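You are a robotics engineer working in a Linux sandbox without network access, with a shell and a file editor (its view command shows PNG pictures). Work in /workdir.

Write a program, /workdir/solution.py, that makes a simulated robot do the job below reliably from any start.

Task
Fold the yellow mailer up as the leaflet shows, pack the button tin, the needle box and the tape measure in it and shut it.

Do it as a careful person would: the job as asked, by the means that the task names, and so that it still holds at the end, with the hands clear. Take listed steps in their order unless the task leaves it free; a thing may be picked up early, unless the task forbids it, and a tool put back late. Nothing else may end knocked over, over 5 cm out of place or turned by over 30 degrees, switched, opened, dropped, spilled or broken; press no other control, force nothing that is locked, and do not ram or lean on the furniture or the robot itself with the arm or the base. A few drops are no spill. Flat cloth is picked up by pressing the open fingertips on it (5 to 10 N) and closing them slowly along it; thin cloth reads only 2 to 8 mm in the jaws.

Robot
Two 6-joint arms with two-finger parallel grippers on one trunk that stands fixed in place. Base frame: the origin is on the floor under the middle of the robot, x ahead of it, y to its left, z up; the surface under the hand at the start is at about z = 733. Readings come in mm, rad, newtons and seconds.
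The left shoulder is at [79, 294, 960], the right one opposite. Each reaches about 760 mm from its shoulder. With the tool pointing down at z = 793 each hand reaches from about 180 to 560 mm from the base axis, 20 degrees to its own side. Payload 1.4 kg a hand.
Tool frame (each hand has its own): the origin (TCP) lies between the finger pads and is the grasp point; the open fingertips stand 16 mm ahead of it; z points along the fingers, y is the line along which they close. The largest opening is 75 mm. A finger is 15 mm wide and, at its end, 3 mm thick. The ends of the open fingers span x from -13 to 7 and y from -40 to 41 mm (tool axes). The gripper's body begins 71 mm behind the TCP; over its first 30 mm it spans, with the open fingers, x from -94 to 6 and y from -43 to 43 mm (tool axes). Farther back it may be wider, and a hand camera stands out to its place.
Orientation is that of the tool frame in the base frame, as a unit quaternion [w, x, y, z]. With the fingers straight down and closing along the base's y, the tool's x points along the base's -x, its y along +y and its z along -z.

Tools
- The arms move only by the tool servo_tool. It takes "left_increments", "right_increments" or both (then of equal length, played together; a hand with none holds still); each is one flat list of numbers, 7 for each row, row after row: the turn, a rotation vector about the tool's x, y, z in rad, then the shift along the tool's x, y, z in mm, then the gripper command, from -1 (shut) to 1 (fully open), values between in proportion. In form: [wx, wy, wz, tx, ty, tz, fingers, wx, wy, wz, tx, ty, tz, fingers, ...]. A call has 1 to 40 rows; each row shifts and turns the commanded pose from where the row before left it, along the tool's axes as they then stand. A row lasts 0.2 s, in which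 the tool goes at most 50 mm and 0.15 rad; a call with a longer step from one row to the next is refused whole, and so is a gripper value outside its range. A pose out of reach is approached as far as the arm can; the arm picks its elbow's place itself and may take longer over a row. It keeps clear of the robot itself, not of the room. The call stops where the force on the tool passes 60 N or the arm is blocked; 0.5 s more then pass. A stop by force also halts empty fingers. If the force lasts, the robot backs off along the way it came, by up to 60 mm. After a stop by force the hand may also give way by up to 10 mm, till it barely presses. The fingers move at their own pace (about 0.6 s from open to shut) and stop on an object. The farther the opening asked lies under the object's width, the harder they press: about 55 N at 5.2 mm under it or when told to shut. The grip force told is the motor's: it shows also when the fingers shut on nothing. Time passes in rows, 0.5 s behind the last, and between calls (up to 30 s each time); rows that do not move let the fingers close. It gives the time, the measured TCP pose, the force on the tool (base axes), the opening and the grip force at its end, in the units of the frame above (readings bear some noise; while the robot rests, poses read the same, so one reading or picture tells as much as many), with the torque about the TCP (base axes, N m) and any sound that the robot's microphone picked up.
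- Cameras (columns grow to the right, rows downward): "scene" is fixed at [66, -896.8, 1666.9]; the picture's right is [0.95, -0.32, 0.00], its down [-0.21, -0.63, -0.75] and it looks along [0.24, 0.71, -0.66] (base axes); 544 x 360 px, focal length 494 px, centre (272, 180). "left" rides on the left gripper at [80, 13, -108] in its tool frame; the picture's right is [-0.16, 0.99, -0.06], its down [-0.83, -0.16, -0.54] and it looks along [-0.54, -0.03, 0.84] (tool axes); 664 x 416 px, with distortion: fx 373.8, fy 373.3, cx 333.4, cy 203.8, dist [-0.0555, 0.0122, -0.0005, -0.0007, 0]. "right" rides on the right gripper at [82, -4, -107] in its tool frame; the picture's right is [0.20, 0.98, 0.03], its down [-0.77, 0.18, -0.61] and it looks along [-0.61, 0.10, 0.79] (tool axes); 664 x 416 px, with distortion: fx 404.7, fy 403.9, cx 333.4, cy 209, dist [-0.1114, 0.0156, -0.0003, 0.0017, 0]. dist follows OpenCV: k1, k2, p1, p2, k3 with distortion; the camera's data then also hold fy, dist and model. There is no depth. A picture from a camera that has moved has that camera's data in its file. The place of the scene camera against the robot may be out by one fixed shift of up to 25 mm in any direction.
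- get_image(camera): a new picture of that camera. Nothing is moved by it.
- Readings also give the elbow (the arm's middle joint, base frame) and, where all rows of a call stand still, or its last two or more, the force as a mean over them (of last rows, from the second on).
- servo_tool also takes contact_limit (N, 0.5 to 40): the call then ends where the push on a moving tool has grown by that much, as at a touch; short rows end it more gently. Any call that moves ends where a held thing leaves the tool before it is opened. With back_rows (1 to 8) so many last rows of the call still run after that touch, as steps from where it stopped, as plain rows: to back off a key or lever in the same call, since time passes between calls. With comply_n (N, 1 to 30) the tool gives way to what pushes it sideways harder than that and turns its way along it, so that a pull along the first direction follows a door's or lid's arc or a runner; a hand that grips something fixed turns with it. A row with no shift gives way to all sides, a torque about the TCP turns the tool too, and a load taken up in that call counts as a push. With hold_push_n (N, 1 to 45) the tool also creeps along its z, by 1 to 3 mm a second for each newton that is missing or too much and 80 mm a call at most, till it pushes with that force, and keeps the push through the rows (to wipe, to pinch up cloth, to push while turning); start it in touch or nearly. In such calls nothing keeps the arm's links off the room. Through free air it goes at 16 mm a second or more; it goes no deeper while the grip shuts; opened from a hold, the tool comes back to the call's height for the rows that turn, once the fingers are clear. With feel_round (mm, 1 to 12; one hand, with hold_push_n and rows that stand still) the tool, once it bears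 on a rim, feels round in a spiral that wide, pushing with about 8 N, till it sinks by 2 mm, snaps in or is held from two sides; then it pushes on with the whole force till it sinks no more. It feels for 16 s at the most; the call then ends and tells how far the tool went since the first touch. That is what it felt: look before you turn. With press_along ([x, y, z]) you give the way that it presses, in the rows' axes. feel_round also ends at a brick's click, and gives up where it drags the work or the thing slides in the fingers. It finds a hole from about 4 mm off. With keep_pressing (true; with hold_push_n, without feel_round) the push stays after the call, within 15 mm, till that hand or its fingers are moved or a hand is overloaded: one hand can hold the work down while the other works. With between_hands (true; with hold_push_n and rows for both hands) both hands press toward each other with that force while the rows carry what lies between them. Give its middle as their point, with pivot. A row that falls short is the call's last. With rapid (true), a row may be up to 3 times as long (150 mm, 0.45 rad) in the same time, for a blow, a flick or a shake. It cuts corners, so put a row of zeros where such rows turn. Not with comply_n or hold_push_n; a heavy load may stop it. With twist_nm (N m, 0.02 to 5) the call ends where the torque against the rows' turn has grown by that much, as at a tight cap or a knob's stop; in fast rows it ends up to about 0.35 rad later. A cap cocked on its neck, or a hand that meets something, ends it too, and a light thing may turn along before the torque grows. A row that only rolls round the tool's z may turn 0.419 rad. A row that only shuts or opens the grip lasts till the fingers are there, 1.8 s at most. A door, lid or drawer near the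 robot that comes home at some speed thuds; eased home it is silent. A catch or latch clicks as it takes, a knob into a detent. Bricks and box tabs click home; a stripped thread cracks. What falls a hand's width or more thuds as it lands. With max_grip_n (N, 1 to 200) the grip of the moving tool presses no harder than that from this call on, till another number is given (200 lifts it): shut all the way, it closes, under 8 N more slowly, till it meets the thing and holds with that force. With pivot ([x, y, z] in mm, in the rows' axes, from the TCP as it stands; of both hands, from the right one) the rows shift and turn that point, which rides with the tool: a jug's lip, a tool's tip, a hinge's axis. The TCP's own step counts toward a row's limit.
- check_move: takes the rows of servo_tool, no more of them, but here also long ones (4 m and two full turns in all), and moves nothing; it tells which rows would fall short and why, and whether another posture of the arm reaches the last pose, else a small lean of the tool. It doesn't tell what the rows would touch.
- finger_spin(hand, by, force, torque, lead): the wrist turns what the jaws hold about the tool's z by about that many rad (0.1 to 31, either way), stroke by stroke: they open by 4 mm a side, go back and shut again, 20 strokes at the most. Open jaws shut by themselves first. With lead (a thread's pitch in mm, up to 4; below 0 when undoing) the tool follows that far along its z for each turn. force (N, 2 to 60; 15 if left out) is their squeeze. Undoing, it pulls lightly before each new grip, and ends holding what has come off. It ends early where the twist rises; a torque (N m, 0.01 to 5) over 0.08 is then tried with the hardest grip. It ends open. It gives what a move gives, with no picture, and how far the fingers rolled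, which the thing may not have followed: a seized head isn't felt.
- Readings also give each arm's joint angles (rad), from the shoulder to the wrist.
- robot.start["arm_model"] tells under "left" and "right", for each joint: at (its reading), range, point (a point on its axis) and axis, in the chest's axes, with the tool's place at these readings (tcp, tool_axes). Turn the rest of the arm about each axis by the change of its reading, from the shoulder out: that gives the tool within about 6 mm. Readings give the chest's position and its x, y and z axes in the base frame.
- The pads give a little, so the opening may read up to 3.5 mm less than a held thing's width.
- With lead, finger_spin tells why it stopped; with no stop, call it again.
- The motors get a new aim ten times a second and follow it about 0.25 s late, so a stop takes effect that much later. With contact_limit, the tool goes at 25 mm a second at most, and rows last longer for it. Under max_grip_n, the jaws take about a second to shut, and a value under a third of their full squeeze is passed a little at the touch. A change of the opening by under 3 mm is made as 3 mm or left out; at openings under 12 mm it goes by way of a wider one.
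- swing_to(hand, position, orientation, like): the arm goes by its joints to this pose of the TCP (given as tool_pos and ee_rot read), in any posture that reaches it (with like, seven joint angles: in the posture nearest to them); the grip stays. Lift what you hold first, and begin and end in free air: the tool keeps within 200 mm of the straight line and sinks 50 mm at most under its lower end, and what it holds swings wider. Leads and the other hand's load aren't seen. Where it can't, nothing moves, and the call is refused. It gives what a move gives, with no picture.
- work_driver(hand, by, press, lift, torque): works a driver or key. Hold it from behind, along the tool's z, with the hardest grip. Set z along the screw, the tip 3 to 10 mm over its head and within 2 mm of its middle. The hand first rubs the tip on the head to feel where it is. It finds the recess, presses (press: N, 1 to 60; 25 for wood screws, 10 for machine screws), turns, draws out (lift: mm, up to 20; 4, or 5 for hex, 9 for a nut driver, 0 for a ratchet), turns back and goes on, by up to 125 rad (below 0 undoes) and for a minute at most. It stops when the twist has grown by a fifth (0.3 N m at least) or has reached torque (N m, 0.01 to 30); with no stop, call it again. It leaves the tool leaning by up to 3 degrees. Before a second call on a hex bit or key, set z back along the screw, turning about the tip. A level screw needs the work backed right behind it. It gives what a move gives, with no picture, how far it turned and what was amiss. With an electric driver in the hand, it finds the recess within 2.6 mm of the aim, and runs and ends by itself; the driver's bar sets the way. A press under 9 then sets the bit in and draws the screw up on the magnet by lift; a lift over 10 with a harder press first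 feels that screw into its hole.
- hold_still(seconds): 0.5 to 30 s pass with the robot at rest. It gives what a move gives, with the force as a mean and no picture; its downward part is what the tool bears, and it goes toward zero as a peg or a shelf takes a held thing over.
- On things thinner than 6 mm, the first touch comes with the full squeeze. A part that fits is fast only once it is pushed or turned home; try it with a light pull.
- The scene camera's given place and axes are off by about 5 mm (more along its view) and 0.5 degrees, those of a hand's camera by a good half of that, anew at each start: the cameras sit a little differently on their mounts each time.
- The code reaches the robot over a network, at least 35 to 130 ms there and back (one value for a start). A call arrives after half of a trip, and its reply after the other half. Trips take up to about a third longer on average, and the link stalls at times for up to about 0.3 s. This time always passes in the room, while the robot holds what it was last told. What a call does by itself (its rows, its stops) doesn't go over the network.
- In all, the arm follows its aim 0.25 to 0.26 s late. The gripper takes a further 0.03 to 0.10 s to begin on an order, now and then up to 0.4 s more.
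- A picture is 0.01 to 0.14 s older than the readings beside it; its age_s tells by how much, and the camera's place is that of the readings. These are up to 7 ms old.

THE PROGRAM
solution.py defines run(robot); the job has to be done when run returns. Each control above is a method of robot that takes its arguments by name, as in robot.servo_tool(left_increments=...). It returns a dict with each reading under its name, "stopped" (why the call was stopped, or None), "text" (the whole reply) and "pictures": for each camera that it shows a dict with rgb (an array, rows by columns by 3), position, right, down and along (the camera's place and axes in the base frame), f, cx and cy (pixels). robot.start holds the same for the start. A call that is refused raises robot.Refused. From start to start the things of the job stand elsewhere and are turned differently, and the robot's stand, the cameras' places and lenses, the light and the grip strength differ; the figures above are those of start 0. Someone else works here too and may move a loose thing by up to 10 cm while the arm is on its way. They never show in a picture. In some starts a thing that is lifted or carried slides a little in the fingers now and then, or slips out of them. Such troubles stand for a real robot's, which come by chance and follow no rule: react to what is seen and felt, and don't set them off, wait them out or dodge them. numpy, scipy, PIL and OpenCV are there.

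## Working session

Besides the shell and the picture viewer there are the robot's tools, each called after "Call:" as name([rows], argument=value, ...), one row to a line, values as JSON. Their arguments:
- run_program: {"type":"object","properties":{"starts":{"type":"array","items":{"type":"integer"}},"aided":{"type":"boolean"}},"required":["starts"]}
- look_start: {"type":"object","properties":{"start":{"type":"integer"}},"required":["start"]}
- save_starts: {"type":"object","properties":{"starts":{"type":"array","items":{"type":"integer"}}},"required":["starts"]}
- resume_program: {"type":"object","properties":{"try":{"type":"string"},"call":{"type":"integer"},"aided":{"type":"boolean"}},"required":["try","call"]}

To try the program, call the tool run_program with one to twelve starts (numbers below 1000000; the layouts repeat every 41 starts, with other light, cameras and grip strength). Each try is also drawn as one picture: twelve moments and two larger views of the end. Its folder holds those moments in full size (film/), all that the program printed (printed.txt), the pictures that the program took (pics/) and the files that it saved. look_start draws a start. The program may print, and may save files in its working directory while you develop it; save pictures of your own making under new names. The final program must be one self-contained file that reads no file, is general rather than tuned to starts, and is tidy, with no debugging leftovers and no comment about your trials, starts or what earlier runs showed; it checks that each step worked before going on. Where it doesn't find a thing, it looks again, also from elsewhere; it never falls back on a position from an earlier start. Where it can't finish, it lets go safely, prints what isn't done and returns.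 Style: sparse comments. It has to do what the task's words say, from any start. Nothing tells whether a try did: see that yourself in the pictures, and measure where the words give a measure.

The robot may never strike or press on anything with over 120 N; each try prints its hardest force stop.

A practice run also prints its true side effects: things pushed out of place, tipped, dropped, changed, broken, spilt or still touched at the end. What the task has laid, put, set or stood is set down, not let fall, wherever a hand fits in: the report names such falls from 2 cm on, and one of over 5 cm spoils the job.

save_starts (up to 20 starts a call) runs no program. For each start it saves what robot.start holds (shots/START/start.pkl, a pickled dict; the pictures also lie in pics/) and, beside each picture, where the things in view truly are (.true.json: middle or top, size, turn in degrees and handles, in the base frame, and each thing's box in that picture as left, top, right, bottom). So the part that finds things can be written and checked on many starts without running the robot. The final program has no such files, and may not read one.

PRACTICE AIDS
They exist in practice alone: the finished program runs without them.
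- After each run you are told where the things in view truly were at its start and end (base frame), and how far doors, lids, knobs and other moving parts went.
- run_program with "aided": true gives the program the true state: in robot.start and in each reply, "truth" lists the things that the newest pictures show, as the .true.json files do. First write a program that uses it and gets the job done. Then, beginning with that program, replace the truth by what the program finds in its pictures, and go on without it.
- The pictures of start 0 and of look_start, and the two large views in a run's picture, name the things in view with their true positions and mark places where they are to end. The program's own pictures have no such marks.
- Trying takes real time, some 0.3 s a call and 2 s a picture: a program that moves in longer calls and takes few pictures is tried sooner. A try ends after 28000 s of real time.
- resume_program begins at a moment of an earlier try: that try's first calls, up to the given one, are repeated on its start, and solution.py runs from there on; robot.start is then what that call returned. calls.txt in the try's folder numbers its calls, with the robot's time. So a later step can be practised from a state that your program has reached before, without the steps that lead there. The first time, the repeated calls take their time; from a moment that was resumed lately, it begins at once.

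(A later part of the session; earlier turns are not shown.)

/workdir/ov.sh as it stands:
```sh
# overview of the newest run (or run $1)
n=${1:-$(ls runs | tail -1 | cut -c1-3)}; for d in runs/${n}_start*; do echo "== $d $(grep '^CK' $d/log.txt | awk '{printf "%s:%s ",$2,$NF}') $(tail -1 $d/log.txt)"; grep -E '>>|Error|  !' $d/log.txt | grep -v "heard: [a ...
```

Call:
run_program(starts=[0,1,2,3,4,8,9,39], aided=true)

```text
start 0: the program ran to its end; ended at 1827 s after 1070 calls; force stops 1, the hardest at 60 N; side effects: none; picture: runs/100_start0/film.png
truly, at the start (base frame, mm): yellow mailer middle [418.0, -3.0, 735.0], turned -28.0 degrees; button tin middle [293.0, 209.0, 746.0], turned -171.0 degrees; yellow mailer inside top [420.0, 1.0, 736.0], turned -28.0 degrees; needle box middle [635.0, 321.0, 744.0], turned 172.0 degrees; tape measure middle [477.0, -244.0, 743.0], turned -159.0 degrees; yellow mailer left lid wing middle [404.0, 200.0, 735.0], turned to 0.0 degrees (shut 90.0, open 0.0); yellow mailer left back ear middle [351.0, 129.0, 735.0], turned to 0.0 degrees (shut 90.0, open 0.0); yellow mailer left wall top middle [279.0, 70.0, 735.0], turned to 0.0 degrees (shut 90.0, open 0.0); yellow mailer left inner wall middle [252.0, 84.0, 735.0], turned to 0.0 degrees (shut 90.0, open 0.0); yellow mailer left outer wall middle [306.0, 56.0, 735.0], turned to -0.0 degrees (shut 90.0, open 0.0); yellow mailer front wall middle [378.0, -79.0, 735.0], turned to 0.0 degrees (shut 90.0, open 0.0); yellow mailer left front ear middle [271.0, -22.0, 735.0], turned to -0.0 degrees (shut 90.0, open 0.0); yellow mailer lid middle [498.0, 149.0, 735.0], turned to -0.0 degrees (shut 90.0, open 0.0); yellow mailer back wall middle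 [458.0, 74.0, 735.0], turned to -0.0 degrees (shut 90.0, open 0.0); yellow mailer tuck flap middle [536.0, 221.0, 735.0], turned to -0.0 degrees (shut 90.0, open 0.0); yellow mailer right front ear middle [485.0, -135.0, 735.0], turned to -0.0 degrees (shut 90.0, open 0.0)
truly, at the end (base frame, mm): yellow mailer middle [383.0, 10.0, 735.0], turned -83.0 degrees; button tin middle [399.0, 385.0, 746.0], turned -82.0 degrees; yellow mailer inside top [387.0, 10.0, 736.0], turned -83.0 degrees; needle box middle [635.0, 321.0, 744.0], turned 172.0 degrees; tape measure middle [396.0, -388.0, 743.0], turned 178.0 degrees; yellow mailer left front ear middle [333.0, 105.0, 765.0], turned to 77.0 degrees (shut 90.0, open 0.0); yellow mailer right inner wall middle [396.0, -100.0, 797.0], turned to 78.6 degrees (shut 90.0, open 0.0); yellow mailer right wall top middle [399.0, -123.0, 782.0], turned to 22.4 degrees (shut 90.0, open 0.0); yellow mailer right front ear middle [357.0, -86.0, 765.0], turned to 96.6 degrees (shut 90.0, open 0.0); yellow mailer left inner wall middle [360.0, 195.0, 736.0], turned to 0.8 degrees (shut 90.0, open 0.0); yellow mailer left wall top middle [364.0, 165.0, 735.0], turned to 0.7 degrees (shut 90.0, open 0.0); yellow mailer left outer wall middle [368.0, 135.0, 735.0], turned to -0.0 degrees (shut 90.0, open 0.0); yellow mailer right outer wall middle [397.0, -105.0, 757.0], turned to 51.9 degrees (shut 90.0, open 0.0); yellow mailer left back ear middle [429.0, 112.0, 772.0], turned to 86.9 degrees (shut 90.0, open 0.0); yellow mailer front wall middle [320.0, 2.0, 762.0], turned to 81.4 degrees (shut 90.0, open 0.0); yellow mailer right back ear middle [452.0, -78.0, 772.0], turned to 88.5 degrees (shut 90.0, open 0.0)
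truly, parts that move: yellow mailer left lid wing turns from 90 (shut) to 0 (open) degrees: 0 at the start, 0 to 0 on the way, 0 at the end; yellow mailer left back ear turns from 90 (shut) to 0 (open) degrees: 0 at the start, 0 to 152.5 on the way, 86.9 at the end; yellow mailer left wall top turns from 90 (shut) to 0 (open) degrees: 0 at the start, 0 to 2.1 on the way, 0.7 at the end; yellow mailer left inner wall turns from 90 (shut) to 0 (open) degrees: 0 at the start, 0 to 1.7 on the way, 0.8 at the end; yellow mailer left outer wall turns from 90 (shut) to 0 (open) degrees: -0 at the start, -0 to 4.4 on the way, -0 at the end; yellow mailer front wall turns from 90 (shut) to 0 (open) degrees: 0 at the start, 0 to 138.7 on the way, 81.4 at the end; yellow mailer left front ear turns from 90 (shut) to 0 (open) degrees: -0 at the start, -8.5 to 159.3 on the way, 77 at the end; yellow mailer lid turns from 90 (shut) to 0 (open) degrees: -0 at the start, -2.2 to 0.3 on the way, 0.3 at the end

start 1: the program ran to its end; ended at 1468 s after 892 calls; force stops 1, the hardest at 143 N; side effects: none; picture: runs/100_start1/film.png
truly, at the start (base frame, mm): yellow mailer middle [433.0, 0.0, 728.0], turned -83.0 degrees; button tin middle [448.0, 339.0, 739.0], turned -164.0 degrees; yellow mailer inside top [437.0, 1.0, 730.0], turned -83.0 degrees; needle box middle [546.0, 213.0, 738.0], turned 33.0 degrees; tape measure middle [559.0, -429.0, 736.0], turned 149.0 degrees; yellow mailer right front ear middle [364.0, -131.0, 728.0], turned to -0.0 degrees (shut 90.0, open 0.0); yellow mailer front wall middle [348.0, -11.0, 728.0], turned to 0.0 degrees (shut 90.0, open 0.0); yellow mailer right outer wall middle [449.0, -125.0, 728.0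], turned to -0.0 degrees (shut 90.0, open 0.0); yellow mailer right wall top middle [453.0, -155.0, 728.0], turned to 0.0 degrees (shut 90.0, open 0.0); yellow mailer right inner wall middle [457.0, -186.0, 728.0], turned to 0.0 degrees (shut 90.0, open 0.0); yellow mailer left front ear middle [333.0, 109.0, 728.0], turned to -0.0 degrees (shut 90.0, open 0.0); yellow mailer right back ear middle [533.0, -109.0, 728.0], turned to 0.0 degrees (shut 90.0, open 0.0); yellow mailer back wall middle [519.0, 11.0, 728.0], turned to -0.0 degrees (shut 90.0, open 0.0); yellow mailer left outer wall middle [417.0, 125.0, 728.0], turned to -0.0 degrees (shut 90.0, open 0.0); yellow mailer left wall top middle [413.0, 156.0, 728.0], turned to 0.0 degrees (shut 90.0, open 0.0); yellow mailer left back ear middle [503.0, 131.0, 728.0], turned to 0.0 degrees (shut 90.0, open 0.0)
truly, at the end (base frame, mm): yellow mailer middle [424.0, 626.0, 728.0], turned -171.0 degrees; button tin middle [448.0, 339.0, 739.0], turned -164.0 degrees; tape measure middle [559.0, -429.0, 736.0], turned 149.0 degrees; yellow mailer right inner wall middle [307.0, 608.0, 794.0], turned to 61.6 degrees (shut 90.0, open 0.0)
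truly, parts that move: yellow mailer right front ear turns from 90 (shut) to 0 (open) degrees: -0 at the start, -9.1 to 158.1 on the way, 86.3 at the end; yellow mailer front wall turns from 90 (shut) to 0 (open) degrees: 0 at the start, 0 to 139 on the way, 86.5 at the end; yellow mailer right outer wall turns from 90 (shut) to 0 (open) degrees: -0 at the start, -0.5 to 91.3 on the way, 46.4 at the end; yellow mailer right wall top turns from 90 (shut) to 0 (open) degrees: 0 at the start, 0 to 87.9 on the way, 27.1 at the end; yellow mailer right inner wall turns from 90 (shut) to 0 (open) degrees: 0 at the start, 0 to 112.1 on the way, 61.6 at the end; yellow mailer left front ear turns from 90 (shut) to 0 (open) degrees: -0 at the start, -9.1 to 152.8 on the way, 89.9 at the end; yellow mailer right back ear turns from 90 (shut) to 0 (open) degrees: 0 at the start, 0 to 152.7 on the way, 85.9 at the end; yellow mailer back wall turns from 90 (shut) to 0 (open) degrees: -0 at the start, -0 to 91.5 on the way, 43.7 at the end

start 2: the program ran to its end; ended at 1534 s after 1044 calls; force stops 0; side effects: none; picture: runs/100_start2/film.png
truly, at the start (base frame, mm): yellow mailer middle [437.0, -53.0, 734.0], turned 151.0 degrees; button tin middle [419.0, -336.0, 743.0], turned -101.0 degrees; yellow mailer inside top [435.0, -57.0, 735.0], turned 151.0 degrees; needle box middle [426.0, 322.0, 742.0], turned 106.0 degrees; tape measure middle [273.0, 272.0, 742.0], turned -146.0 degrees; yellow mailer right back ear middle [289.0, -69.0, 734.0], turned to 0.0 degrees (shut 90.0, open 0.0); yellow mailer right lid wing middle [259.0, -152.0, 734.0], turned to 0.0 degrees (shut 90.0, open 0.0); yellow mailer back wall middle [394.0,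 -129.0, 734.0], turned to -0.0 degrees (shut 90.0, open 0.0); yellow mailer lid middle [353.0, -203.0, 734.0], turned to -0.0 degrees (shut 90.0, open 0.0); yellow mailer right outer wall middle [327.0, 8.0, 734.0], turned to -0.0 degrees (shut 90.0, open 0.0); yellow mailer right wall top middle [300.0, 23.0, 734.0], turned to 0.0 degrees (shut 90.0, open 0.0); yellow mailer right inner wall middle [273.0, 38.0, 734.0], turned to 0.0 degrees (shut 90.0, open 0.0); yellow mailer right front ear middle [373.0, 80.0, 734.0], turned to -0.0 degrees (shut 90.0, open 0.0); yellow mailer tuck flap middle [313.0, -274.0, 734.0], turned to -0.0 degrees (shut 90.0, open 0.0); yellow mailer left lid wing middle [446.0, -257.0, 734.0], turned to 0.0 degrees (shut 90.0, open 0.0); yellow mailer left back ear middle [501.0, -187.0, 734.0], turned to 0.0 degrees (shut 90.0, open 0.0)
truly, at the end (base frame, mm): yellow mailer middle [238.0, 162.0, 734.0], turned -109.0 degrees; needle box middle [235.0, 173.0, 745.0], turned 160.0 degrees; yellow mailer tuck flap middle [207.0, 173.0, 874.0], turned to 71.8 degrees (shut 90.0, open 0.0); yellow mailer left lid wing middle [274.0, 243.0, 825.0], turned to 88.0 degrees (shut 90.0, open 0.0); yellow mailer lid middle [261.0, 154.0, 835.0], turned to 35.1 degrees (shut 90.0, open 0.0); yellow mailer left wall top middle [269.0, 252.0, 789.0], turned to 82.4 degrees (shut 90.0, open 0.0); yellow mailer left outer wall middle [270.0, 255.0, 762.0], turned to 89.5 degrees (shut 90.0, open 0.0); yellow mailer right lid wing middle [215.0, 77.0, 825.0], turned to 86.6 degrees (shut 90.0, open 0.0); yellow mailer back wall middle [293.0, 143.0, 762.0], turned to 90.9 degrees (shut 90.0, open 0.0); yellow mailer front wall middle [182.0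, 182.0, 761.0], turned to 90.5 degrees (shut 90.0, open 0.0); yellow mailer right wall top middle [206.0, 73.0, 789.0], turned to 91.8 degrees (shut 90.0, open 0.0); yellow mailer right inner wall middle [208.0, 76.0, 762.0], turned to 87.5 degrees (shut 90.0, open 0.0); yellow mailer right outer wall middle [205.0, 69.0, 762.0], turned to 89.5 degrees (shut 90.0, open 0.0)
truly, parts that move: yellow mailer right back ear turns from 90 (shut) to 0 (open) degrees: 0 at the start, 0 to 150 on the way, 89.5 at the end; yellow mailer right lid wing turns from 90 (shut) to 0 (open) degrees: 0 at the start, 0 to 148.4 on the way, 86.6 at the end; yellow mailer back wall turns from 90 (shut) to 0 (open) degrees: -0 at the start, -0 to 91.4 on the way, 90.9 at the end; yellow mailer lid turns from 90 (shut) to 0 (open) degrees: -0 at the start, -2.5 to 66 on the way, 35.1 at the end; yellow mailer right outer wall turns from 90 (shut) to 0 (open) degrees: -0 at the start, -0 to 90.9 on the way, 89.5 at the end; yellow mailer right wall top turns from 90 (shut) to 0 (open) degrees: 0 at the start, 0 to 98 on the way, 91.8 at the end; yellow mailer right inner wall turns from 90 (shut) to 0 (open) degrees: 0 at the start, 0 to 108.7 on the way, 87.5 at the end; yellow mailer right front ear turns from 90 (shut) to 0 (open) degrees: -0 at the start, -1.6 to 161.4 on the way, 89.5 at the end

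start 3: the program ran to its end; ended at 586 s after 417 calls; force stops 0; side effects: none; picture: runs/100_start3/film.png
truly, at the start (base frame, mm): yellow mailer middle [318.0, -76.0, 722.0], turned -117.0 degrees; button tin middle [369.0, -339.0, 733.0], turned -159.0 degrees; yellow mailer inside top [322.0, -78.0, 724.0], turned -117.0 degrees; needle box middle [561.0, 268.0, 731.0], turned -28.0 degrees; tape measure middle [339.0, 230.0, 730.0], turned -120.0 degrees; yellow mailer left inner wall middle [404.0, 90.0, 722.0], turned to 0.0 degrees (shut 90.0, open 0.0); yellow mailer left wall top middle [390.0, 63.0, 722.0], turned to 0.0 degrees (shut 90.0, open 0.0); yellow mailer left front ear middle [298.0, 70.0, 722.0], turned to -0.0 degrees (shut 90.0, open 0.0); yellow mailer left outer wall middle [376.0, 35.0, 722.0], turned to -0.0 degrees (shut 90.0, open 0.0); yellow mailer front wall middle [241.0, -37.0, 722.0], turned to 0.0 degrees (shut 90.0, open 0.0); yellow mailer left back ear middle [449.0, -8.0, 722.0], turned to 0.0 degrees (shut 90.0, open 0.0); yellow mailer right front ear middle [187.0, -145.0, 722.0], turned to -0.0 degrees (shut 90.0, open 0.0); yellow mailer right outer wall middle [260.0, -188.0, 722.0], turned to -0.0 degrees (shut 90.0, open 0.0); yellow mailer right wall top middle [246.0, -216.0, 722.0], turned to 0.0 degrees (shut 90.0, open 0.0); yellow mailer back wall middle [395.0, -116.0, 722.0], turned to -0.0 degrees (shut 90.0, open 0.0); yellow mailer right inner wall middle [232.0, -243.0, 722.0], turned to 0.0 degrees (shut 90.0, open 0.0)
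truly, at the end (base frame, mm): yellow mailer middle [385.0, -1.0, 760.0], turned -89.0 degrees; button tin middle [390.0, -389.0, 733.0], turned -151.0 degrees; yellow mailer inside top [389.0, -1.0, 759.0], turned -89.0 degrees; needle box middle [393.0, 382.0, 731.0], turned 15.0 degrees; tape measure middle [403.0, 486.0, 730.0], turned -47.0 degrees; yellow mailer right front ear middle [321.0, -122.0, 814.0], turned to 0.0 degrees (shut 90.0, open 0.0); yellow mailer left front ear middle [318.0, 120.0, 814.0], turned to 0.5 degrees (shut 90.0, open 0.0); yellow mailer left inner wall middle [383.0, 187.0, 760.0], turned to 0.0 degrees (shut 90.0, open 0.0); yellow mailer left wall top middle [384.0, 156.0, 760.0], turned to 0.1 degrees (shut 90.0, open 0.0); yellow mailer right inner wall middle [388.0, -188.0, 760.0], turned to 0.0 degrees (shut 90.0, open 0.0); yellow mailer right wall top middle [387.0, -157.0, 760.0], turned to 0.0 degrees (shut 90.0, open 0.0); yellow mailer left outer wall middle [384.0, 125.0, 760.0], turned to 0.0 degrees (shut 90.0, open 0.0); yellow mailer right outer wall middle [387.0, -127.0, 760.0], turned to 0.0 degrees (shut 90.0, open 0.0); yellow mailer front wall middle [319.0, -1.0, 815.0], turned to 0.0 degrees (shut 90.0, open 0.0); yellow mailer left back ear middle [456.0, 95.0, 749.0], turned to 89.3 degrees (shut 90.0, open 0.0); yellow mailer right back ear middle [458.0, -95.0, 749.0], turned to 89.0 degrees (shut 90.0, open 0.0)
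truly, parts that move: yellow mailer left inner wall turns from 90 (shut) to 0 (open) degrees: 0 at the start, 0 to 0 on the way, 0 at the end; yellow mailer left wall top turns from 90 (shut) to 0 (open) degrees: 0 at the start, 0 to 0.1 on the way, 0.1 at the end; yellow mailer left front ear turns from 90 (shut) to 0 (open) degrees: -0 at the start, -0 to 0.6 on the way, 0.5 at the end; yellow mailer left outer wall turns from 90 (shut) to 0 (open) degrees: -0 at the start, -0 to -0 on the way, 0 at the end; yellow mailer front wall turns from 90 (shut) to 0 (open) degrees: 0 at the start, 0 to 0 on the way, 0 at the end; yellow mailer left back ear turns from 90 (shut) to 0 (open) degrees: 0 at the start, 0 to 151.8 on the way, 89.3 at the end; yellow mailer right front ear turns from 90 (shut) to 0 (open) degrees: -0 at the start, -0 to -0 on the way, 0 at the end; yellow mailer right outer wall turns from 90 (shut) to 0 (open) degrees: -0 at the start, -0 to -0 on the way, 0 at the end

start 4: the program ran to its end; ended at 590 s after 425 calls; force stops 0; side effects: none; picture: runs/100_start4/film.png
truly, at the start (base frame, mm): yellow mailer middle [360.0, 58.0, 727.0], turned -43.0 degrees; button tin middle [295.0, 305.0, 737.0], turned -67.0 degrees; yellow mailer inside top [363.0, 61.0, 729.0], turned -43.0 degrees; needle box middle [454.0, 328.0, 736.0], turned 26.0 degrees; tape measure middle [537.0, -203.0, 735.0], turned -159.0 degrees; yellow mailer left back ear middle [330.0, 203.0, 727.0], turned to 0.0 degrees (shut 90.0, open 0.0); yellow mailer front wall middle [301.0, -5.0, 727.0], turned to 0.0 degrees (shut 90.0, open 0.0); yellow mailer right front ear middle [390.0, -87.0, 727.0], turned to -0.0 degrees (shut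 90.0, open 0.0); yellow mailer left lid wing middle [400.0, 258.0, 727.0], turned to 0.0 degrees (shut 90.0, open 0.0); yellow mailer left wall top middle [245.0, 166.0, 727.0], turned to 0.0 degrees (shut 90.0, open 0.0); yellow mailer left outer wall middle [268.0, 145.0, 727.0], turned to -0.0 degrees (shut 90.0, open 0.0); yellow mailer left inner wall middle [223.0, 186.0, 727.0], turned to 0.0 degrees (shut 90.0, open 0.0); yellow mailer right outer wall middle [452.0, -28.0, 727.0], turned to -0.0 degrees (shut 90.0, open 0.0); yellow mailer back wall middle [419.0, 122.0, 727.0], turned to -0.0 degrees (shut 90.0, open 0.0); yellow mailer right wall top middle [474.0, -49.0, 727.0], turned to 0.0 degrees (shut 90.0, open 0.0); yellow mailer lid middle [477.0, 183.0, 727.0], turned to -0.0 degrees (shut 90.0, open 0.0)
truly, at the end (base frame, mm): yellow mailer middle [388.0, -6.0, 765.0], turned -92.0 degrees; button tin middle [406.0, 505.0, 737.0], turned 24.0 degrees; yellow mailer inside top [392.0, -6.0, 764.0], turned -92.0 degrees; needle box middle [399.0, 382.0, 736.0], turned 13.0 degrees; tape measure middle [393.0, -392.0, 735.0], turned 174.0 degrees; yellow mailer left front ear middle [325.0, 117.0, 819.0], turned to 0.0 degrees (shut 90.0, open 0.0); yellow mailer right front ear middle [318.0, -125.0, 819.0], turned to 0.0 degrees (shut 90.0, open 0.0); yellow mailer right inner wall middle [382.0, -193.0, 765.0], turned to 0.0 degrees (shut 90.0, open 0.0); yellow mailer right wall top middle [383.0, -163.0, 765.0], turned to 0.0 degrees (shut 90.0, open 0.0); yellow mailer left wall top middle [392.0, 151.0, 765.0], turned to 0.0 degrees (shut 90.0, open 0.0); yellow mailer left inner wall middle [393.0, 181.0, 765.0], turned to 0.0 degrees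 (shut 90.0, open 0.0); yellow mailer left outer wall middle [391.0, 120.0, 765.0], turned to 0.0 degrees (shut 90.0, open 0.0); yellow mailer right outer wall middle [384.0, -132.0, 765.0], turned to 0.0 degrees (shut 90.0, open 0.0); yellow mailer front wall middle [321.0, -4.0, 820.0], turned to 0.0 degrees (shut 90.0, open 0.0); yellow mailer left back ear middle [462.0, 87.0, 754.0], turned to 88.9 degrees (shut 90.0, open 0.0); yellow mailer right back ear middle [457.0, -104.0, 754.0], turned to 87.8 degrees (shut 90.0, open 0.0)
truly, parts that move: yellow mailer left back ear turns from 90 (shut) to 0 (open) degrees: 0 at the start, 0 to 151.3 on the way, 88.9 at the end; yellow mailer front wall turns from 90 (shut) to 0 (open) degrees: 0 at the start, 0 to 0 on the way, 0 at the end; yellow mailer right front ear turns from 90 (shut) to 0 (open) degrees: -0 at the start, -0 to -0 on the way, 0 at the end; yellow mailer left lid wing turns from 90 (shut) to 0 (open) degrees: 0 at the start, 0 to 0 on the way, 0 at the end; yellow mailer left wall top turns from 90 (shut) to 0 (open) degrees: 0 at the start, 0 to 0 on the way, 0 at the end; yellow mailer left outer wall turns from 90 (shut) to 0 (open) degrees: -0 at the start, -0 to 0.2 on the way, 0 at the end; yellow mailer left inner wall turns from 90 (shut) to 0 (open) degrees: 0 at the start, 0 to 0 on the way, 0 at the end; yellow mailer right outer wall turns from 90 (shut) to 0 (open) degrees: -0 at the start, -0 to -0 on the way, 0 at the end

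start 8: the program ran to its end; ended at 199 s after 148 calls; force stops 0; side effects: none; picture: runs/100_start8/film.png
truly, at the start (base frame, mm): yellow mailer middle [353.0, -96.0, 737.0], turned -76.0 degrees; button tin middle [445.0, 303.0, 748.0], turned 2.0 degrees; yellow mailer inside top [356.0, -95.0, 739.0], turned -76.0 degrees; needle box middle [254.0, 182.0, 746.0], turned -10.0 degrees; tape measure middle [679.0, -266.0, 745.0], turned 151.0 degrees; yellow mailer right outer wall middle [384.0, -218.0, 737.0], turned to -0.0 degrees (shut 90.0, open 0.0); yellow mailer right front ear middle [300.0, -234.0, 737.0], turned to -0.0 degrees (shut 90.0, open 0.0); yellow mailer left inner wall middle [306.0, 85.0, 737.0], turned to 0.0 degrees (shut 90.0, open 0.0); yellow mailer right wall top middle [391.0, -248.0, 737.0], turned to 0.0 degrees (shut 90.0, open 0.0); yellow mailer left wall top middle [314.0, 56.0, 737.0], turned to 0.0 degrees (shut 90.0, open 0.0); yellow mailer right inner wall middle [399.0, -278.0, 737.0], turned to 0.0 degrees (shut 90.0, open 0.0); yellow mailer left outer wall middle [321.0, 26.0, 737.0], turned to -0.0 degrees (shut 90.0, open 0.0); yellow mailer front wall middle [269.0, -117.0, 737.0], turned to 0.0 degrees (shut 90.0, open 0.0); yellow mailer right back ear middle [465.0, -192.0, 737.0], turned to 0.0 degrees (shut 90.0, open 0.0); yellow mailer left back ear middle [405.0, 42.0, 737.0], turned to 0.0 degrees (shut 90.0, open 0.0); yellow mailer left front ear middle [240.0, 0.0, 737.0], turned to -0.0 degrees (shut 90.0, open 0.0)
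truly, at the end (base frame, mm): yellow mailer middle [353.0, -96.0, 737.0], turned -76.0 degrees; button tin middle [389.0, 390.0, 748.0], turned 17.0 degrees; yellow mailer inside top [356.0, -95.0, 739.0], turned -76.0 degrees; tape measure middle [679.0, -266.0, 745.0], turned 151.0 degrees; yellow mailer right front ear middle [300.0, -234.0, 737.0], turned to -0.0 degrees (shut 90.0, open 0.0); yellow mailer left inner wall middle [306.0, 85.0, 737.0], turned to 0.0 degrees (shut 90.0, open 0.0); yellow mailer front wall middle [269.0, -117.0, 737.0], turned to 0.0 degrees (shut 90.0, open 0.0); yellow mailer left wall top middle [314.0, 56.0, 737.0], turned to 0.0 degrees (shut 90.0, open 0.0); yellow mailer right outer wall middle [384.0, -218.0, 737.0], turned to -0.0 degrees (shut 90.0, open 0.0); yellow mailer right wall top middle [391.0, -248.0, 737.0], turned to 0.0 degrees (shut 90.0, open 0.0); yellow mailer left outer wall middle [321.0, 26.0, 737.0], turned to -0.0 degrees (shut 90.0, open 0.0); yellow mailer left front ear middle [240.0, 0.0, 737.0], turned to -0.0 degrees (shut 90.0, open 0.0); yellow mailer right inner wall middle [399.0, -278.0, 737.0], turned to 0.0 degrees (shut 90.0, open 0.0); yellow mailer left back ear middle [405.0, 42.0, 737.0], turned to 0.0 degrees (shut 90.0, open 0.0); yellow mailer right back ear middle [465.0, -192.0, 737.0], turned to 0.0 degrees (shut 90.0, open 0.0); yellow mailer back wall middle [437.0, -75.0, 737.0], turned to -0.0 degrees (shut 90.0, open 0.0)
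truly, parts that move: yellow mailer right outer wall turns from 90 (shut) to 0 (open) degrees: -0 at the start, -0 to -0 on the way, -0 at the end; yellow mailer right front ear turns from 90 (shut) to 0 (open) degrees: -0 at the start, -0 to -0 on the way, -0 at the end; yellow mailer left inner wall turns from 90 (shut) to 0 (open) degrees: 0 at the start, 0 to 0 on the way, 0 at the end; yellow mailer right wall top turns from 90 (shut) to 0 (open) degrees: 0 at the start, 0 to 0 on the way, 0 at the end; yellow mailer left wall top turns from 90 (shut) to 0 (open) degrees: 0 at the start, 0 to 0 on the way, 0 at the end; yellow mailer right inner wall turns from 90 (shut) to 0 (open) degrees: 0 at the start, 0 to 0 on the way, 0 at the end; yellow mailer left outer wall turns from 90 (shut) to 0 (open) degrees: -0 at the start, -0 to -0 on the way, -0 at the end; yellow mailer front wall turns from 90 (shut) to 0 (open) degrees: 0 at the start, 0 to 0 on the way, 0 at the end

start 9: the program ran to its end; ended at 566 s after 419 calls; force stops 0; side effects: none; picture: runs/100_start9/film.png
truly, at the start (base frame, mm): yellow mailer middle [390.0, -36.0, 725.0], turned -81.0 degrees; button tin middle [422.0, 281.0, 736.0], turned -75.0 degrees; yellow mailer inside top [394.0, -35.0, 726.0], turned -81.0 degrees; needle box middle [299.0, 303.0, 733.0], turned -35.0 degrees; tape measure middle [499.0, -330.0, 734.0], turned -57.0 degrees; yellow mailer right outer wall middle [410.0, -160.0, 725.0], turned to -0.0 degrees (shut 90.0, open 0.0); yellow mailer right front ear middle [325.0, -168.0, 725.0], turned to -0.0 degrees (shut 90.0, open 0.0); yellow mailer right wall top middle [415.0, -191.0, 725.0], turned to 0.0 degrees (shut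 90.0, open 0.0); yellow mailer right inner wall middle [419.0, -220.0, 725.0], turned to 0.0 degrees (shut 90.0, open 0.0); yellow mailer front wall middle [305.0, -49.0, 725.0], turned to 0.0 degrees (shut 90.0, open 0.0); yellow mailer right back ear middle [493.0, -142.0, 725.0], turned to 0.0 degrees (shut 90.0, open 0.0); yellow mailer left inner wall middle [361.0, 149.0, 725.0], turned to 0.0 degrees (shut 90.0, open 0.0); yellow mailer back wall middle [476.0, -22.0, 725.0], turned to -0.0 degrees (shut 90.0, open 0.0); yellow mailer left wall top middle [366.0, 119.0, 725.0], turned to 0.0 degrees (shut 90.0, open 0.0); yellow mailer left front ear middle [287.0, 71.0, 725.0], turned to -0.0 degrees (shut 90.0, open 0.0); yellow mailer left outer wall middle [370.0, 89.0, 725.0], turned to -0.0 degrees (shut 90.0, open 0.0)
truly, at the end (base frame, mm): yellow mailer middle [421.0, 1.0, 761.0], turned -88.0 degrees; yellow mailer inside top [425.0, 1.0, 760.0], turned -88.0 degrees; needle box middle [393.0, 391.0, 733.0], turned 16.0 degrees; tape measure middle [408.0, -380.0, 734.0], turned -66.0 degrees; yellow mailer right front ear middle [358.0, -123.0, 813.0], turned to 0.0 degrees (shut 90.0, open 0.0); yellow mailer left front ear middle [348.0, 119.0, 813.0], turned to 0.0 degrees (shut 90.0, open 0.0); yellow mailer left inner wall middle [413.0, 188.0, 761.0], turned to 0.1 degrees (shut 90.0, open 0.0); yellow mailer left wall top middle [414.0, 158.0, 761.0], turned to -0.1 degrees (shut 90.0, open 0.0); yellow mailer right wall top middle [428.0, -156.0, 761.0], turned to 0.1 degrees (shut 90.0, open 0.0); yellow mailer right inner wall middle [429.0, -186.0, 761.0], turned to -0.0 degrees (shut 90.0, open 0.0); yellow mailer left outer wall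 middle [415.0, 127.0, 761.0], turned to 0.0 degrees (shut 90.0, open 0.0); yellow mailer right outer wall middle [426.0, -125.0, 761.0], turned to 0.0 degrees (shut 90.0, open 0.0); yellow mailer front wall middle [352.0, -2.0, 814.0], turned to 0.0 degrees (shut 90.0, open 0.0); yellow mailer left back ear middle [489.0, 99.0, 752.0], turned to 90.2 degrees (shut 90.0, open 0.0); yellow mailer right back ear middle [497.0, -91.0, 752.0], turned to 89.1 degrees (shut 90.0, open 0.0); yellow mailer back wall middle [495.0, 4.0, 726.0], turned to 38.2 degrees (shut 90.0, open 0.0)
truly, parts that move: yellow mailer right outer wall turns from 90 (shut) to 0 (open) degrees: -0 at the start, -0 to -0 on the way, 0 at the end; yellow mailer right front ear turns from 90 (shut) to 0 (open) degrees: -0 at the start, -0 to -0 on the way, 0 at the end; yellow mailer right wall top turns from 90 (shut) to 0 (open) degrees: 0 at the start, 0 to 0.1 on the way, 0.1 at the end; yellow mailer right inner wall turns from 90 (shut) to 0 (open) degrees: 0 at the start, 0 to 0 on the way, -0 at the end; yellow mailer front wall turns from 90 (shut) to 0 (open) degrees: 0 at the start, 0 to 0 on the way, 0 at the end; yellow mailer right back ear turns from 90 (shut) to 0 (open) degrees: 0 at the start, 0 to 151.7 on the way, 89.1 at the end; yellow mailer left inner wall turns from 90 (shut) to 0 (open) degrees: 0 at the start, 0 to 0.1 on the way, 0.1 at the end; yellow mailer back wall turns from 90 (shut) to 0 (open) degrees: -0 at the start, -0 to 83 on the way, 38.2 at the end

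start 39: the program ran to its end; ended at 1103 s after 705 calls; force stops 2, the hardest at 112 N; side effects: none; picture: runs/100_start39/film.png
truly, at the start (base frame, mm): yellow mailer middle [322.0, -16.0, 722.0], turned -4.0 degrees; button tin middle [330.0, -239.0, 733.0], turned -27.0 degrees; yellow mailer inside top [322.0, -12.0, 724.0], turned -4.0 degrees; needle box middle [427.0, 341.0, 730.0], turned 53.0 degrees; tape measure middle [234.0, 400.0, 730.0], turned -136.0 degrees; yellow mailer front wall middle [315.0, -102.0, 722.0], turned to 0.0 degrees (shut 90.0, open 0.0); yellow mailer tuck flap middle [340.0, 236.0, 722.0], turned to -0.0 degrees (shut 90.0, open 0.0); yellow mailer lid middle [334.0, 155.0, 722.0], turned to -0.0 degrees (shut 90.0, open 0.0); yellow mailer right front ear middle [436.0, -110.0, 722.0], turned to -0.0 degrees (shut 90.0, open 0.0); yellow mailer left lid wing middle [228.0, 164.0, 722.0], turned to 0.0 degrees (shut 90.0, open 0.0); yellow mailer right lid wing middle [441.0, 149.0, 722.0], turned to 0.0 degrees (shut 90.0, open 0.0); yellow mailer right outer wall middle [447.0, -25.0, 722.0], turned to -0.0 degrees (shut 90.0, open 0.0); yellow mailer back wall middle [328.0, 71.0, 722.0], turned to -0.0 degrees (shut 90.0, open 0.0); yellow mailer left front ear middle [195.0, -92.0, 722.0], turned to -0.0 degrees (shut 90.0, open 0.0); yellow mailer left outer wall middle [196.0, -7.0, 722.0], turned to -0.0 degrees (shut 90.0, open 0.0); yellow mailer right wall top middle [478.0, -27.0, 722.0], turned to 0.0 degrees (shut 90.0, open 0.0)
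truly, at the end (base frame, mm): yellow mailer middle [277.0, 27.0, 763.0], turned -107.0 degrees; button tin middle [406.0, -381.0, 733.0], turned -98.0 degrees; yellow mailer inside top [281.0, 26.0, 761.0], turned -107.0 degrees; needle box middle [387.0, 390.0, 730.0], turned 15.0 degrees; tape measure middle [234.0, 400.0, 730.0], turned -136.0 degrees; yellow mailer left front ear middle [297.0, 127.0, 821.0], turned to 73.6 degrees (shut 90.0, open 0.0); yellow mailer right wall top middle [270.0, -110.0, 796.0], turned to 22.8 degrees (shut 90.0, open 0.0); yellow mailer right inner wall middle [288.0, -93.0, 809.0], turned to 73.8 degrees (shut 90.0, open 0.0); yellow mailer left wall top middle [323.0, 177.0, 764.0], turned to 0.6 degrees (shut 90.0, open 0.0); yellow mailer left outer wall middle [314.0, 147.0, 763.0], turned to -0.1 degrees (shut 90.0, open 0.0); yellow mailer left inner wall middle [332.0, 206.0, 764.0], turned to 0.8 degrees (shut 90.0, open 0.0); yellow mailer right front ear middle [241.0, -62.0, 820.0], turned to 89.4 degrees (shut 90.0, open 0.0); yellow mailer right outer wall middle [259.0, -88.0, 779.0], turned to 51.8 degrees (shut 90.0, open 0.0); yellow mailer front wall middle [245.0, 36.0, 830.0], turned to 65.5 degrees (shut 90.0, open 0.0); yellow mailer right back ear middle [315.0, -86.0, 748.0], turned to 86.0 degrees (shut 90.0, open 0.0); yellow mailer left back ear middle [371.0, 100.0, 749.0], turned to 84.4 degrees (shut 90.0, open 0.0)
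truly, parts that move: yellow mailer front wall turns from 90 (shut) to 0 (open) degrees: 0 at the start, 0 to 137.7 on the way, 65.5 at the end; yellow mailer tuck flap turns from 90 (shut) to 0 (open) degrees: -0 at the start, -0 to -0 on the way, 0 at the end; yellow mailer lid turns from 90 (shut) to 0 (open) degrees: -0 at the start, -1.4 to -0 on the way, -1 at the end; yellow mailer right front ear turns from 90 (shut) to 0 (open) degrees: -0 at the start, -6.4 to 160.2 on the way, 89.4 at the end; yellow mailer left lid wing turns from 90 (shut) to 0 (open) degrees: 0 at the start, 0 to 0.1 on the way, 0 at the end; yellow mailer right lid wing turns from 90 (shut) to 0 (open) degrees: 0 at the start, -3.6 to 0 on the way, -1.3 at the end; yellow mailer right outer wall turns from 90 (shut) to 0 (open) degrees: -0 at the start, -0 to 91.5 on the way, 51.8 at the end; yellow mailer back wall turns from 90 (shut) to 0 (open) degrees: -0 at the start, -0 to 91.7 on the way, 46.2 at the end
```

```bash
cd /workdir; sh ov.sh "" 150 6
```

```text
== runs/100_start0 0:50 1:129 2:179 3:201 4:224 5:271 6:302 7:330 8:362 9:384  real 3030s
  ! 447 ['stopped in row 7 (right hand): the held thing left the tool; the commanded pose is now the measured one']
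  ! 497 ['stopped in row 3 (right hand): the held thing left the tool; the commanded pose is now the measured one']
  ! 554 ['stopped in row 3 (right hand): the held thing left the tool; the commanded pose is now the measured one']
  ! 556 ['stopped in row 6 (right hand): the held thing left the tool; the commanded pose is now the measured one']
  ! 591 ['stopped in row 8 (right hand): the force on the tool passed its limit at 60 N (the readings are from after the stop); the commanded pose is 
  >> trouble: a move was cut short: stopped in row 8 (right hand): the force on the tool passed its limit at 60 N (the readings are from after the sto
== runs/100_start1 0:50 1:97 2:147 3:169 4:192 5:239 6:270 7:298 8:331 9:353 10:403  real 2381s
  ! 435 ['stopped in row 1 (left hand): the held thing left the tool; the commanded pose is now the measured one']
  ! 606 ['stopped in row 7 (left hand): the force on the tool passed its limit at 143 N (the readings are from after the stop); the commanded pose is 
  >> trouble: a move was cut short: stopped in row 7 (left hand): the force on the tool passed its limit at 143 N (the readings are from after the sto
  ! 834 ["left hand out of reach, approached as far as the arm can: row 1 (row 1: the arm can't take that pose from this posture; short by 0.0 mm and 
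  >> trouble: a move was cut short: None
  ! 855 ['stopped in row 11 (right hand): the held thing left the tool; the commanded pose is now the measured one']
== runs/100_start2 0:50 1:173 2:223 3:245 4:268 5:315 6:346 7:396 8:428 9:450 10:527 11:587 12:635 13:682 14:719 15:763 16:792 17:831  real 2059s
  >> trouble: the mailer is not as expected
  ! 1009 ["right hand out of reach, approached as far as the arm can: row 1 (row 1: the arm would meet the robot's body; short by 4.0 mm and 0.017 rad
  >> trouble: a move was cut short: None
  ! 1013 ["right hand out of reach, approached as far as the arm can: row 3 (row 3: the arm would meet the robot's body; short by 16.0 mm and 0.0 rad)
  ! 1033 ['right hand out of reach, approached as far as the arm can: row 10 (row 10: joint 4 at its end (1 is at the shoulder); short by 13.0 mm and 
  >> trouble: a move was cut short: None
== runs/100_start3 0:50 1:139 2:189 3:211 4:234 5:281  real 636s
  >> trouble: the mailer is not as expected
  >> trouble: the mailer is not as expected
  >> trouble: the mailer is not as expected
== runs/100_start39 0:50 1:121 2:171 3:193 4:216 5:263 6:294 7:392 8:424 9:446  real 1486s
  ! 527 ['stopped in row 3 (right hand): the held thing left the tool; the commanded pose is now the measured one']
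  ! 557 ['stopped in row 4 (right hand): the force on the tool passed its limit at 76 N (the readings are from after the stop); the commanded pose is 
  >> trouble: a move was cut short: stopped in row 4 (right hand): the force on the tool passed its limit at 76 N (the readings are from after the sto
  ! 630 ["right hand out of reach, approached as far as the arm can: row 6 (row 6: the arm would meet the robot's body; short by 17.0 mm and 0.052 rad
  >> trouble: a move was cut short: None
  ! 633 ['stopped in row 1 (right hand): the force on the tool passed its limit at 112 N (the readings are from after the stop); the commanded pose is
== runs/100_start4 0:50 1:147 2:197 3:219 4:242 5:289  real 623s
  >> trouble: the mailer is not as expected
  >> trouble: the mailer is not as expected
  >> trouble: the mailer is not as expected
== runs/100_start8 0:50  real 172s
  ! 99 ["left hand out of reach, approached as far as the arm can: row 22 (row 22: the arm would meet the robot's body; short by 17.0 mm and 0.017 rad
  >> trouble: a move was cut short: None
  ! 116 ["left hand out of reach, approached as far as the arm can: row 21 (row 21: the arm would meet the robot's body; short by 4.0 mm and 0.035 rad
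  >> trouble: a move was cut short: None
  ! 133 ["left hand out of reach, approached as far as the arm can: row 21 (row 21: the arm would meet the robot's body; short by 6.0 mm and 0.07 rad)
  >> trouble: a move was cut short: None
== runs/100_start9 0:50 1:141 2:191 3:213 4:236 5:283  real 598s
  >> trouble: the mailer is not as expected
  >> trouble: the mailer is not as expected
  >> trouble: the mailer is not as expected
```

```bash
cd /workdir && for k in 0 1 2 39; do echo == $k; awk '/^CK 9/{f=1} f' runs/100_start$k/log.txt | sed 's/ the commanded pose is now the measured one//; s/box([-0-9,]*) //; s/P(0,0,0) //g' | cut -c1-150 | head -14; done; grep -h "crease_back_ear [0-9].*E=[0-9][0-9]" runs/100_start[0123]/log.txt | awk '{printf "%s ",$6}'; grep -ci click runs/100_start*/printed.txt runs/100_start*/log.txt | tr '\n' ' '
```

```text
== 0
CK 9 sweep_front_ear -1 call 384
 389  576s look_round 897 0.87: b=~39 err(1,1,0)
 396  587s fold_side 373 0.82: b=90 Ro=~-1 Rt=~-0 Ri=~2 err(0,0,0) l e(1,-1,4) P(0,0,-16) g2
      bear 13.0
 425  630s fold_side 340 0.82: Ro=~54 Rt=24~36 Ri=78~66 err(1,-2,0) l e(-1,2,4) P(0,0,-16) g2
      bear 13.0
  ! 447 ['stopped in row 7 (right hand): the held thing left the tool;']
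 454  683s fold_side 342 0.87: Ro=~54 Rt=20~32 Ri=78~67 err(0,-1,0) l e(-4,1,1) P(0,0,-16) g2
      bear 9.9
 482  731s fold_side 346 0.86: Ro=~53 Rt=19~27 Ri=78~71 err(0,0,0) l e(-4,1,1) P(0,0,-16) g2
      bear 10.9
  ! 497 ['stopped in row 3 (right hand): the held thing left the tool;']
 511  774s fold_side 350 0.86: Ro=~54 Rt=22~28 Ri=78~73 err(0,0,0) l e(-4,4,2) P(0,0,-16) g2
      bear 7.7
== 1
CK 9 sweep_front_ear -1 call 353
 358  538s look_round 975 0.91: b=~39 err(2,0,-1)
 365  549s fold_side 402 0.86: b=91 Ro=~-1 Rt=~0 Ri=0~0 err(2,3,0) l e(3,-2,0) P(0,0,-16) g2
      bear 13.0
  ! 387 ['heard: click, click']
 393  591s fold_side 388 0.87: f=88 Ro=~88 Rt=79~89 Ri=~90 RfE=90 err(2,3,0) l e(2,-1,1) P(0,0,-16) g2
 403  607s fold_side: Ro=90 Ri=100 LbE=86 err(-2,6,-3)
CK 10 fold_side 1 call 403
 409  614s look_round 914 0.89: b=~91 err(2,2,0)
 414  621s fold_side 339 0.80: Lo=~0 Lt=-0~0 Li=-0~0 err(3,1,0) r e(1,6,1) P(0,0,-16) g9
      bear 13.0
  ! 435 ['stopped in row 1 (left hand): the held thing left the tool;']
 444  676s fold_side 321 0.84: f=91 Lo=~55 Lt=25~43 Li=74~57 err(2,1,0) r e(-1,5,1) P(0,0,-16) g9
      bear 12.9
== 2
CK 9 sweep_front_ear -1 call 450
 455  686s look_round 917 0.89: b=~39 err(0,0,0)
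 462  697s fold_side 408 0.86: b=91 Ro=~-1 Rt=~1 Ri=~0 err(0,1,0) l e(0,2,4) P(0,0,-16) g2
      bear 13.0
 489  738s fold_side 378 0.78: f=83 Ro=~79 Rt=75~88 Ri=~88 RfE=90 err(1,2,0) l e(-3,6,4) P(0,0,-16) g2
      bear 0.0
 517  780s fold_side 398 0.87: Ro=~89 Rt=78~92 Ri=~90 err(1,2,0) l e(-2,6,4) P(0,0,-16) g2
  ! 523 ['heard: click, click']
 527  796s fold_side: Ro=90 Rt=93 Ri=86 err(0,3,0)
CK 10 fold_side 1 call 527
 533  803s look_round 885 0.88: b=~90 err(1,0,0)
 544  821s look_round 903 0.89: f=90 b=~90 err(1,0,0)
 549  828s fold_side 339 0.85: Lo=~-1 Lt=0~2 Li=-0~-1 err(1,1,0) r e(-4,4,2) P(0,0,-16) g9
      bear 13.0
== 39
CK 9 sweep_front_ear -1 call 446
 451  711s look_round 930 0.88: b=~38 err(1,-2,0)
 458  722s fold_side 357 0.84: b=91 Ro=~-1 Rt=~1 Ri=~0 err(1,0,0) l e(0,2,4) P(0,0,-16) g2
      bear 13.0
 484  763s fold_side 329 0.86: Ro=~54 Rt=53~56 Ri=62~59 err(1,-4,-1) l e(-6,7,5) P(0,0,-16) g2
      bear 11.4
 512  809s fold_side 283 0.76: Ro=~54 Rt=29~31 Ri=74~72 LbE=87 err(0,-3,-1) l e(-9,9,5) P(0,0,-16) g2
      bear 11.0
  ! 527 ['stopped in row 3 (right hand): the held thing left the tool;']
 541  859s fold_side 272 0.74: Ro=~53 Rt=~55 Ri=74~45 RfE=87 LbE=81 err(-1,-3,-1) l e(-10,6,3) P(0,0,-16) g2
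      bear 6.8
  ! 557 ['stopped in row 4 (right hand): the force on the tool passed its limit at 76 N (the readings are from after the stop);']
  >> trouble: a move was cut short: stopped in row 4 (right hand): the force on the tool passed its limit at 76 N (the readings are from after the sto
 573  901s look_round 680 0.74: b=~49 Ro=52 Rt=25 LbE=76 LfE=90 err(-1,-2,0) r e(-1,-7,-2) g75 l e(-4,-1,-6) g75
RbE=88~91 LbE=90~92 RbE=90~92 LbE=89~91 RbE=88~91 LbE=88~91 RbE=89~92 LbE=89~92 runs/100_start0/printed.txt:0 runs/100_start1/printed.txt:0 runs/100_start2/printed.txt:0 runs/100_start3/printed.txt:0 runs/100_start39/printed.txt:0 runs/100_start4/printed.txt:0 runs/100_start8/printed.txt:0 runs/100_start9/printed.txt:0 runs/100_start0/log.txt:0 runs/100_start1/log.txt:1 runs/100_start2/log.txt:2 runs/100_start3/log.txt:0 runs/100_start39/log.txt:0 runs/100_start4/log.txt:0 runs/100_start8/log.txt:0 runs/100_start9/log.txt:0 
```

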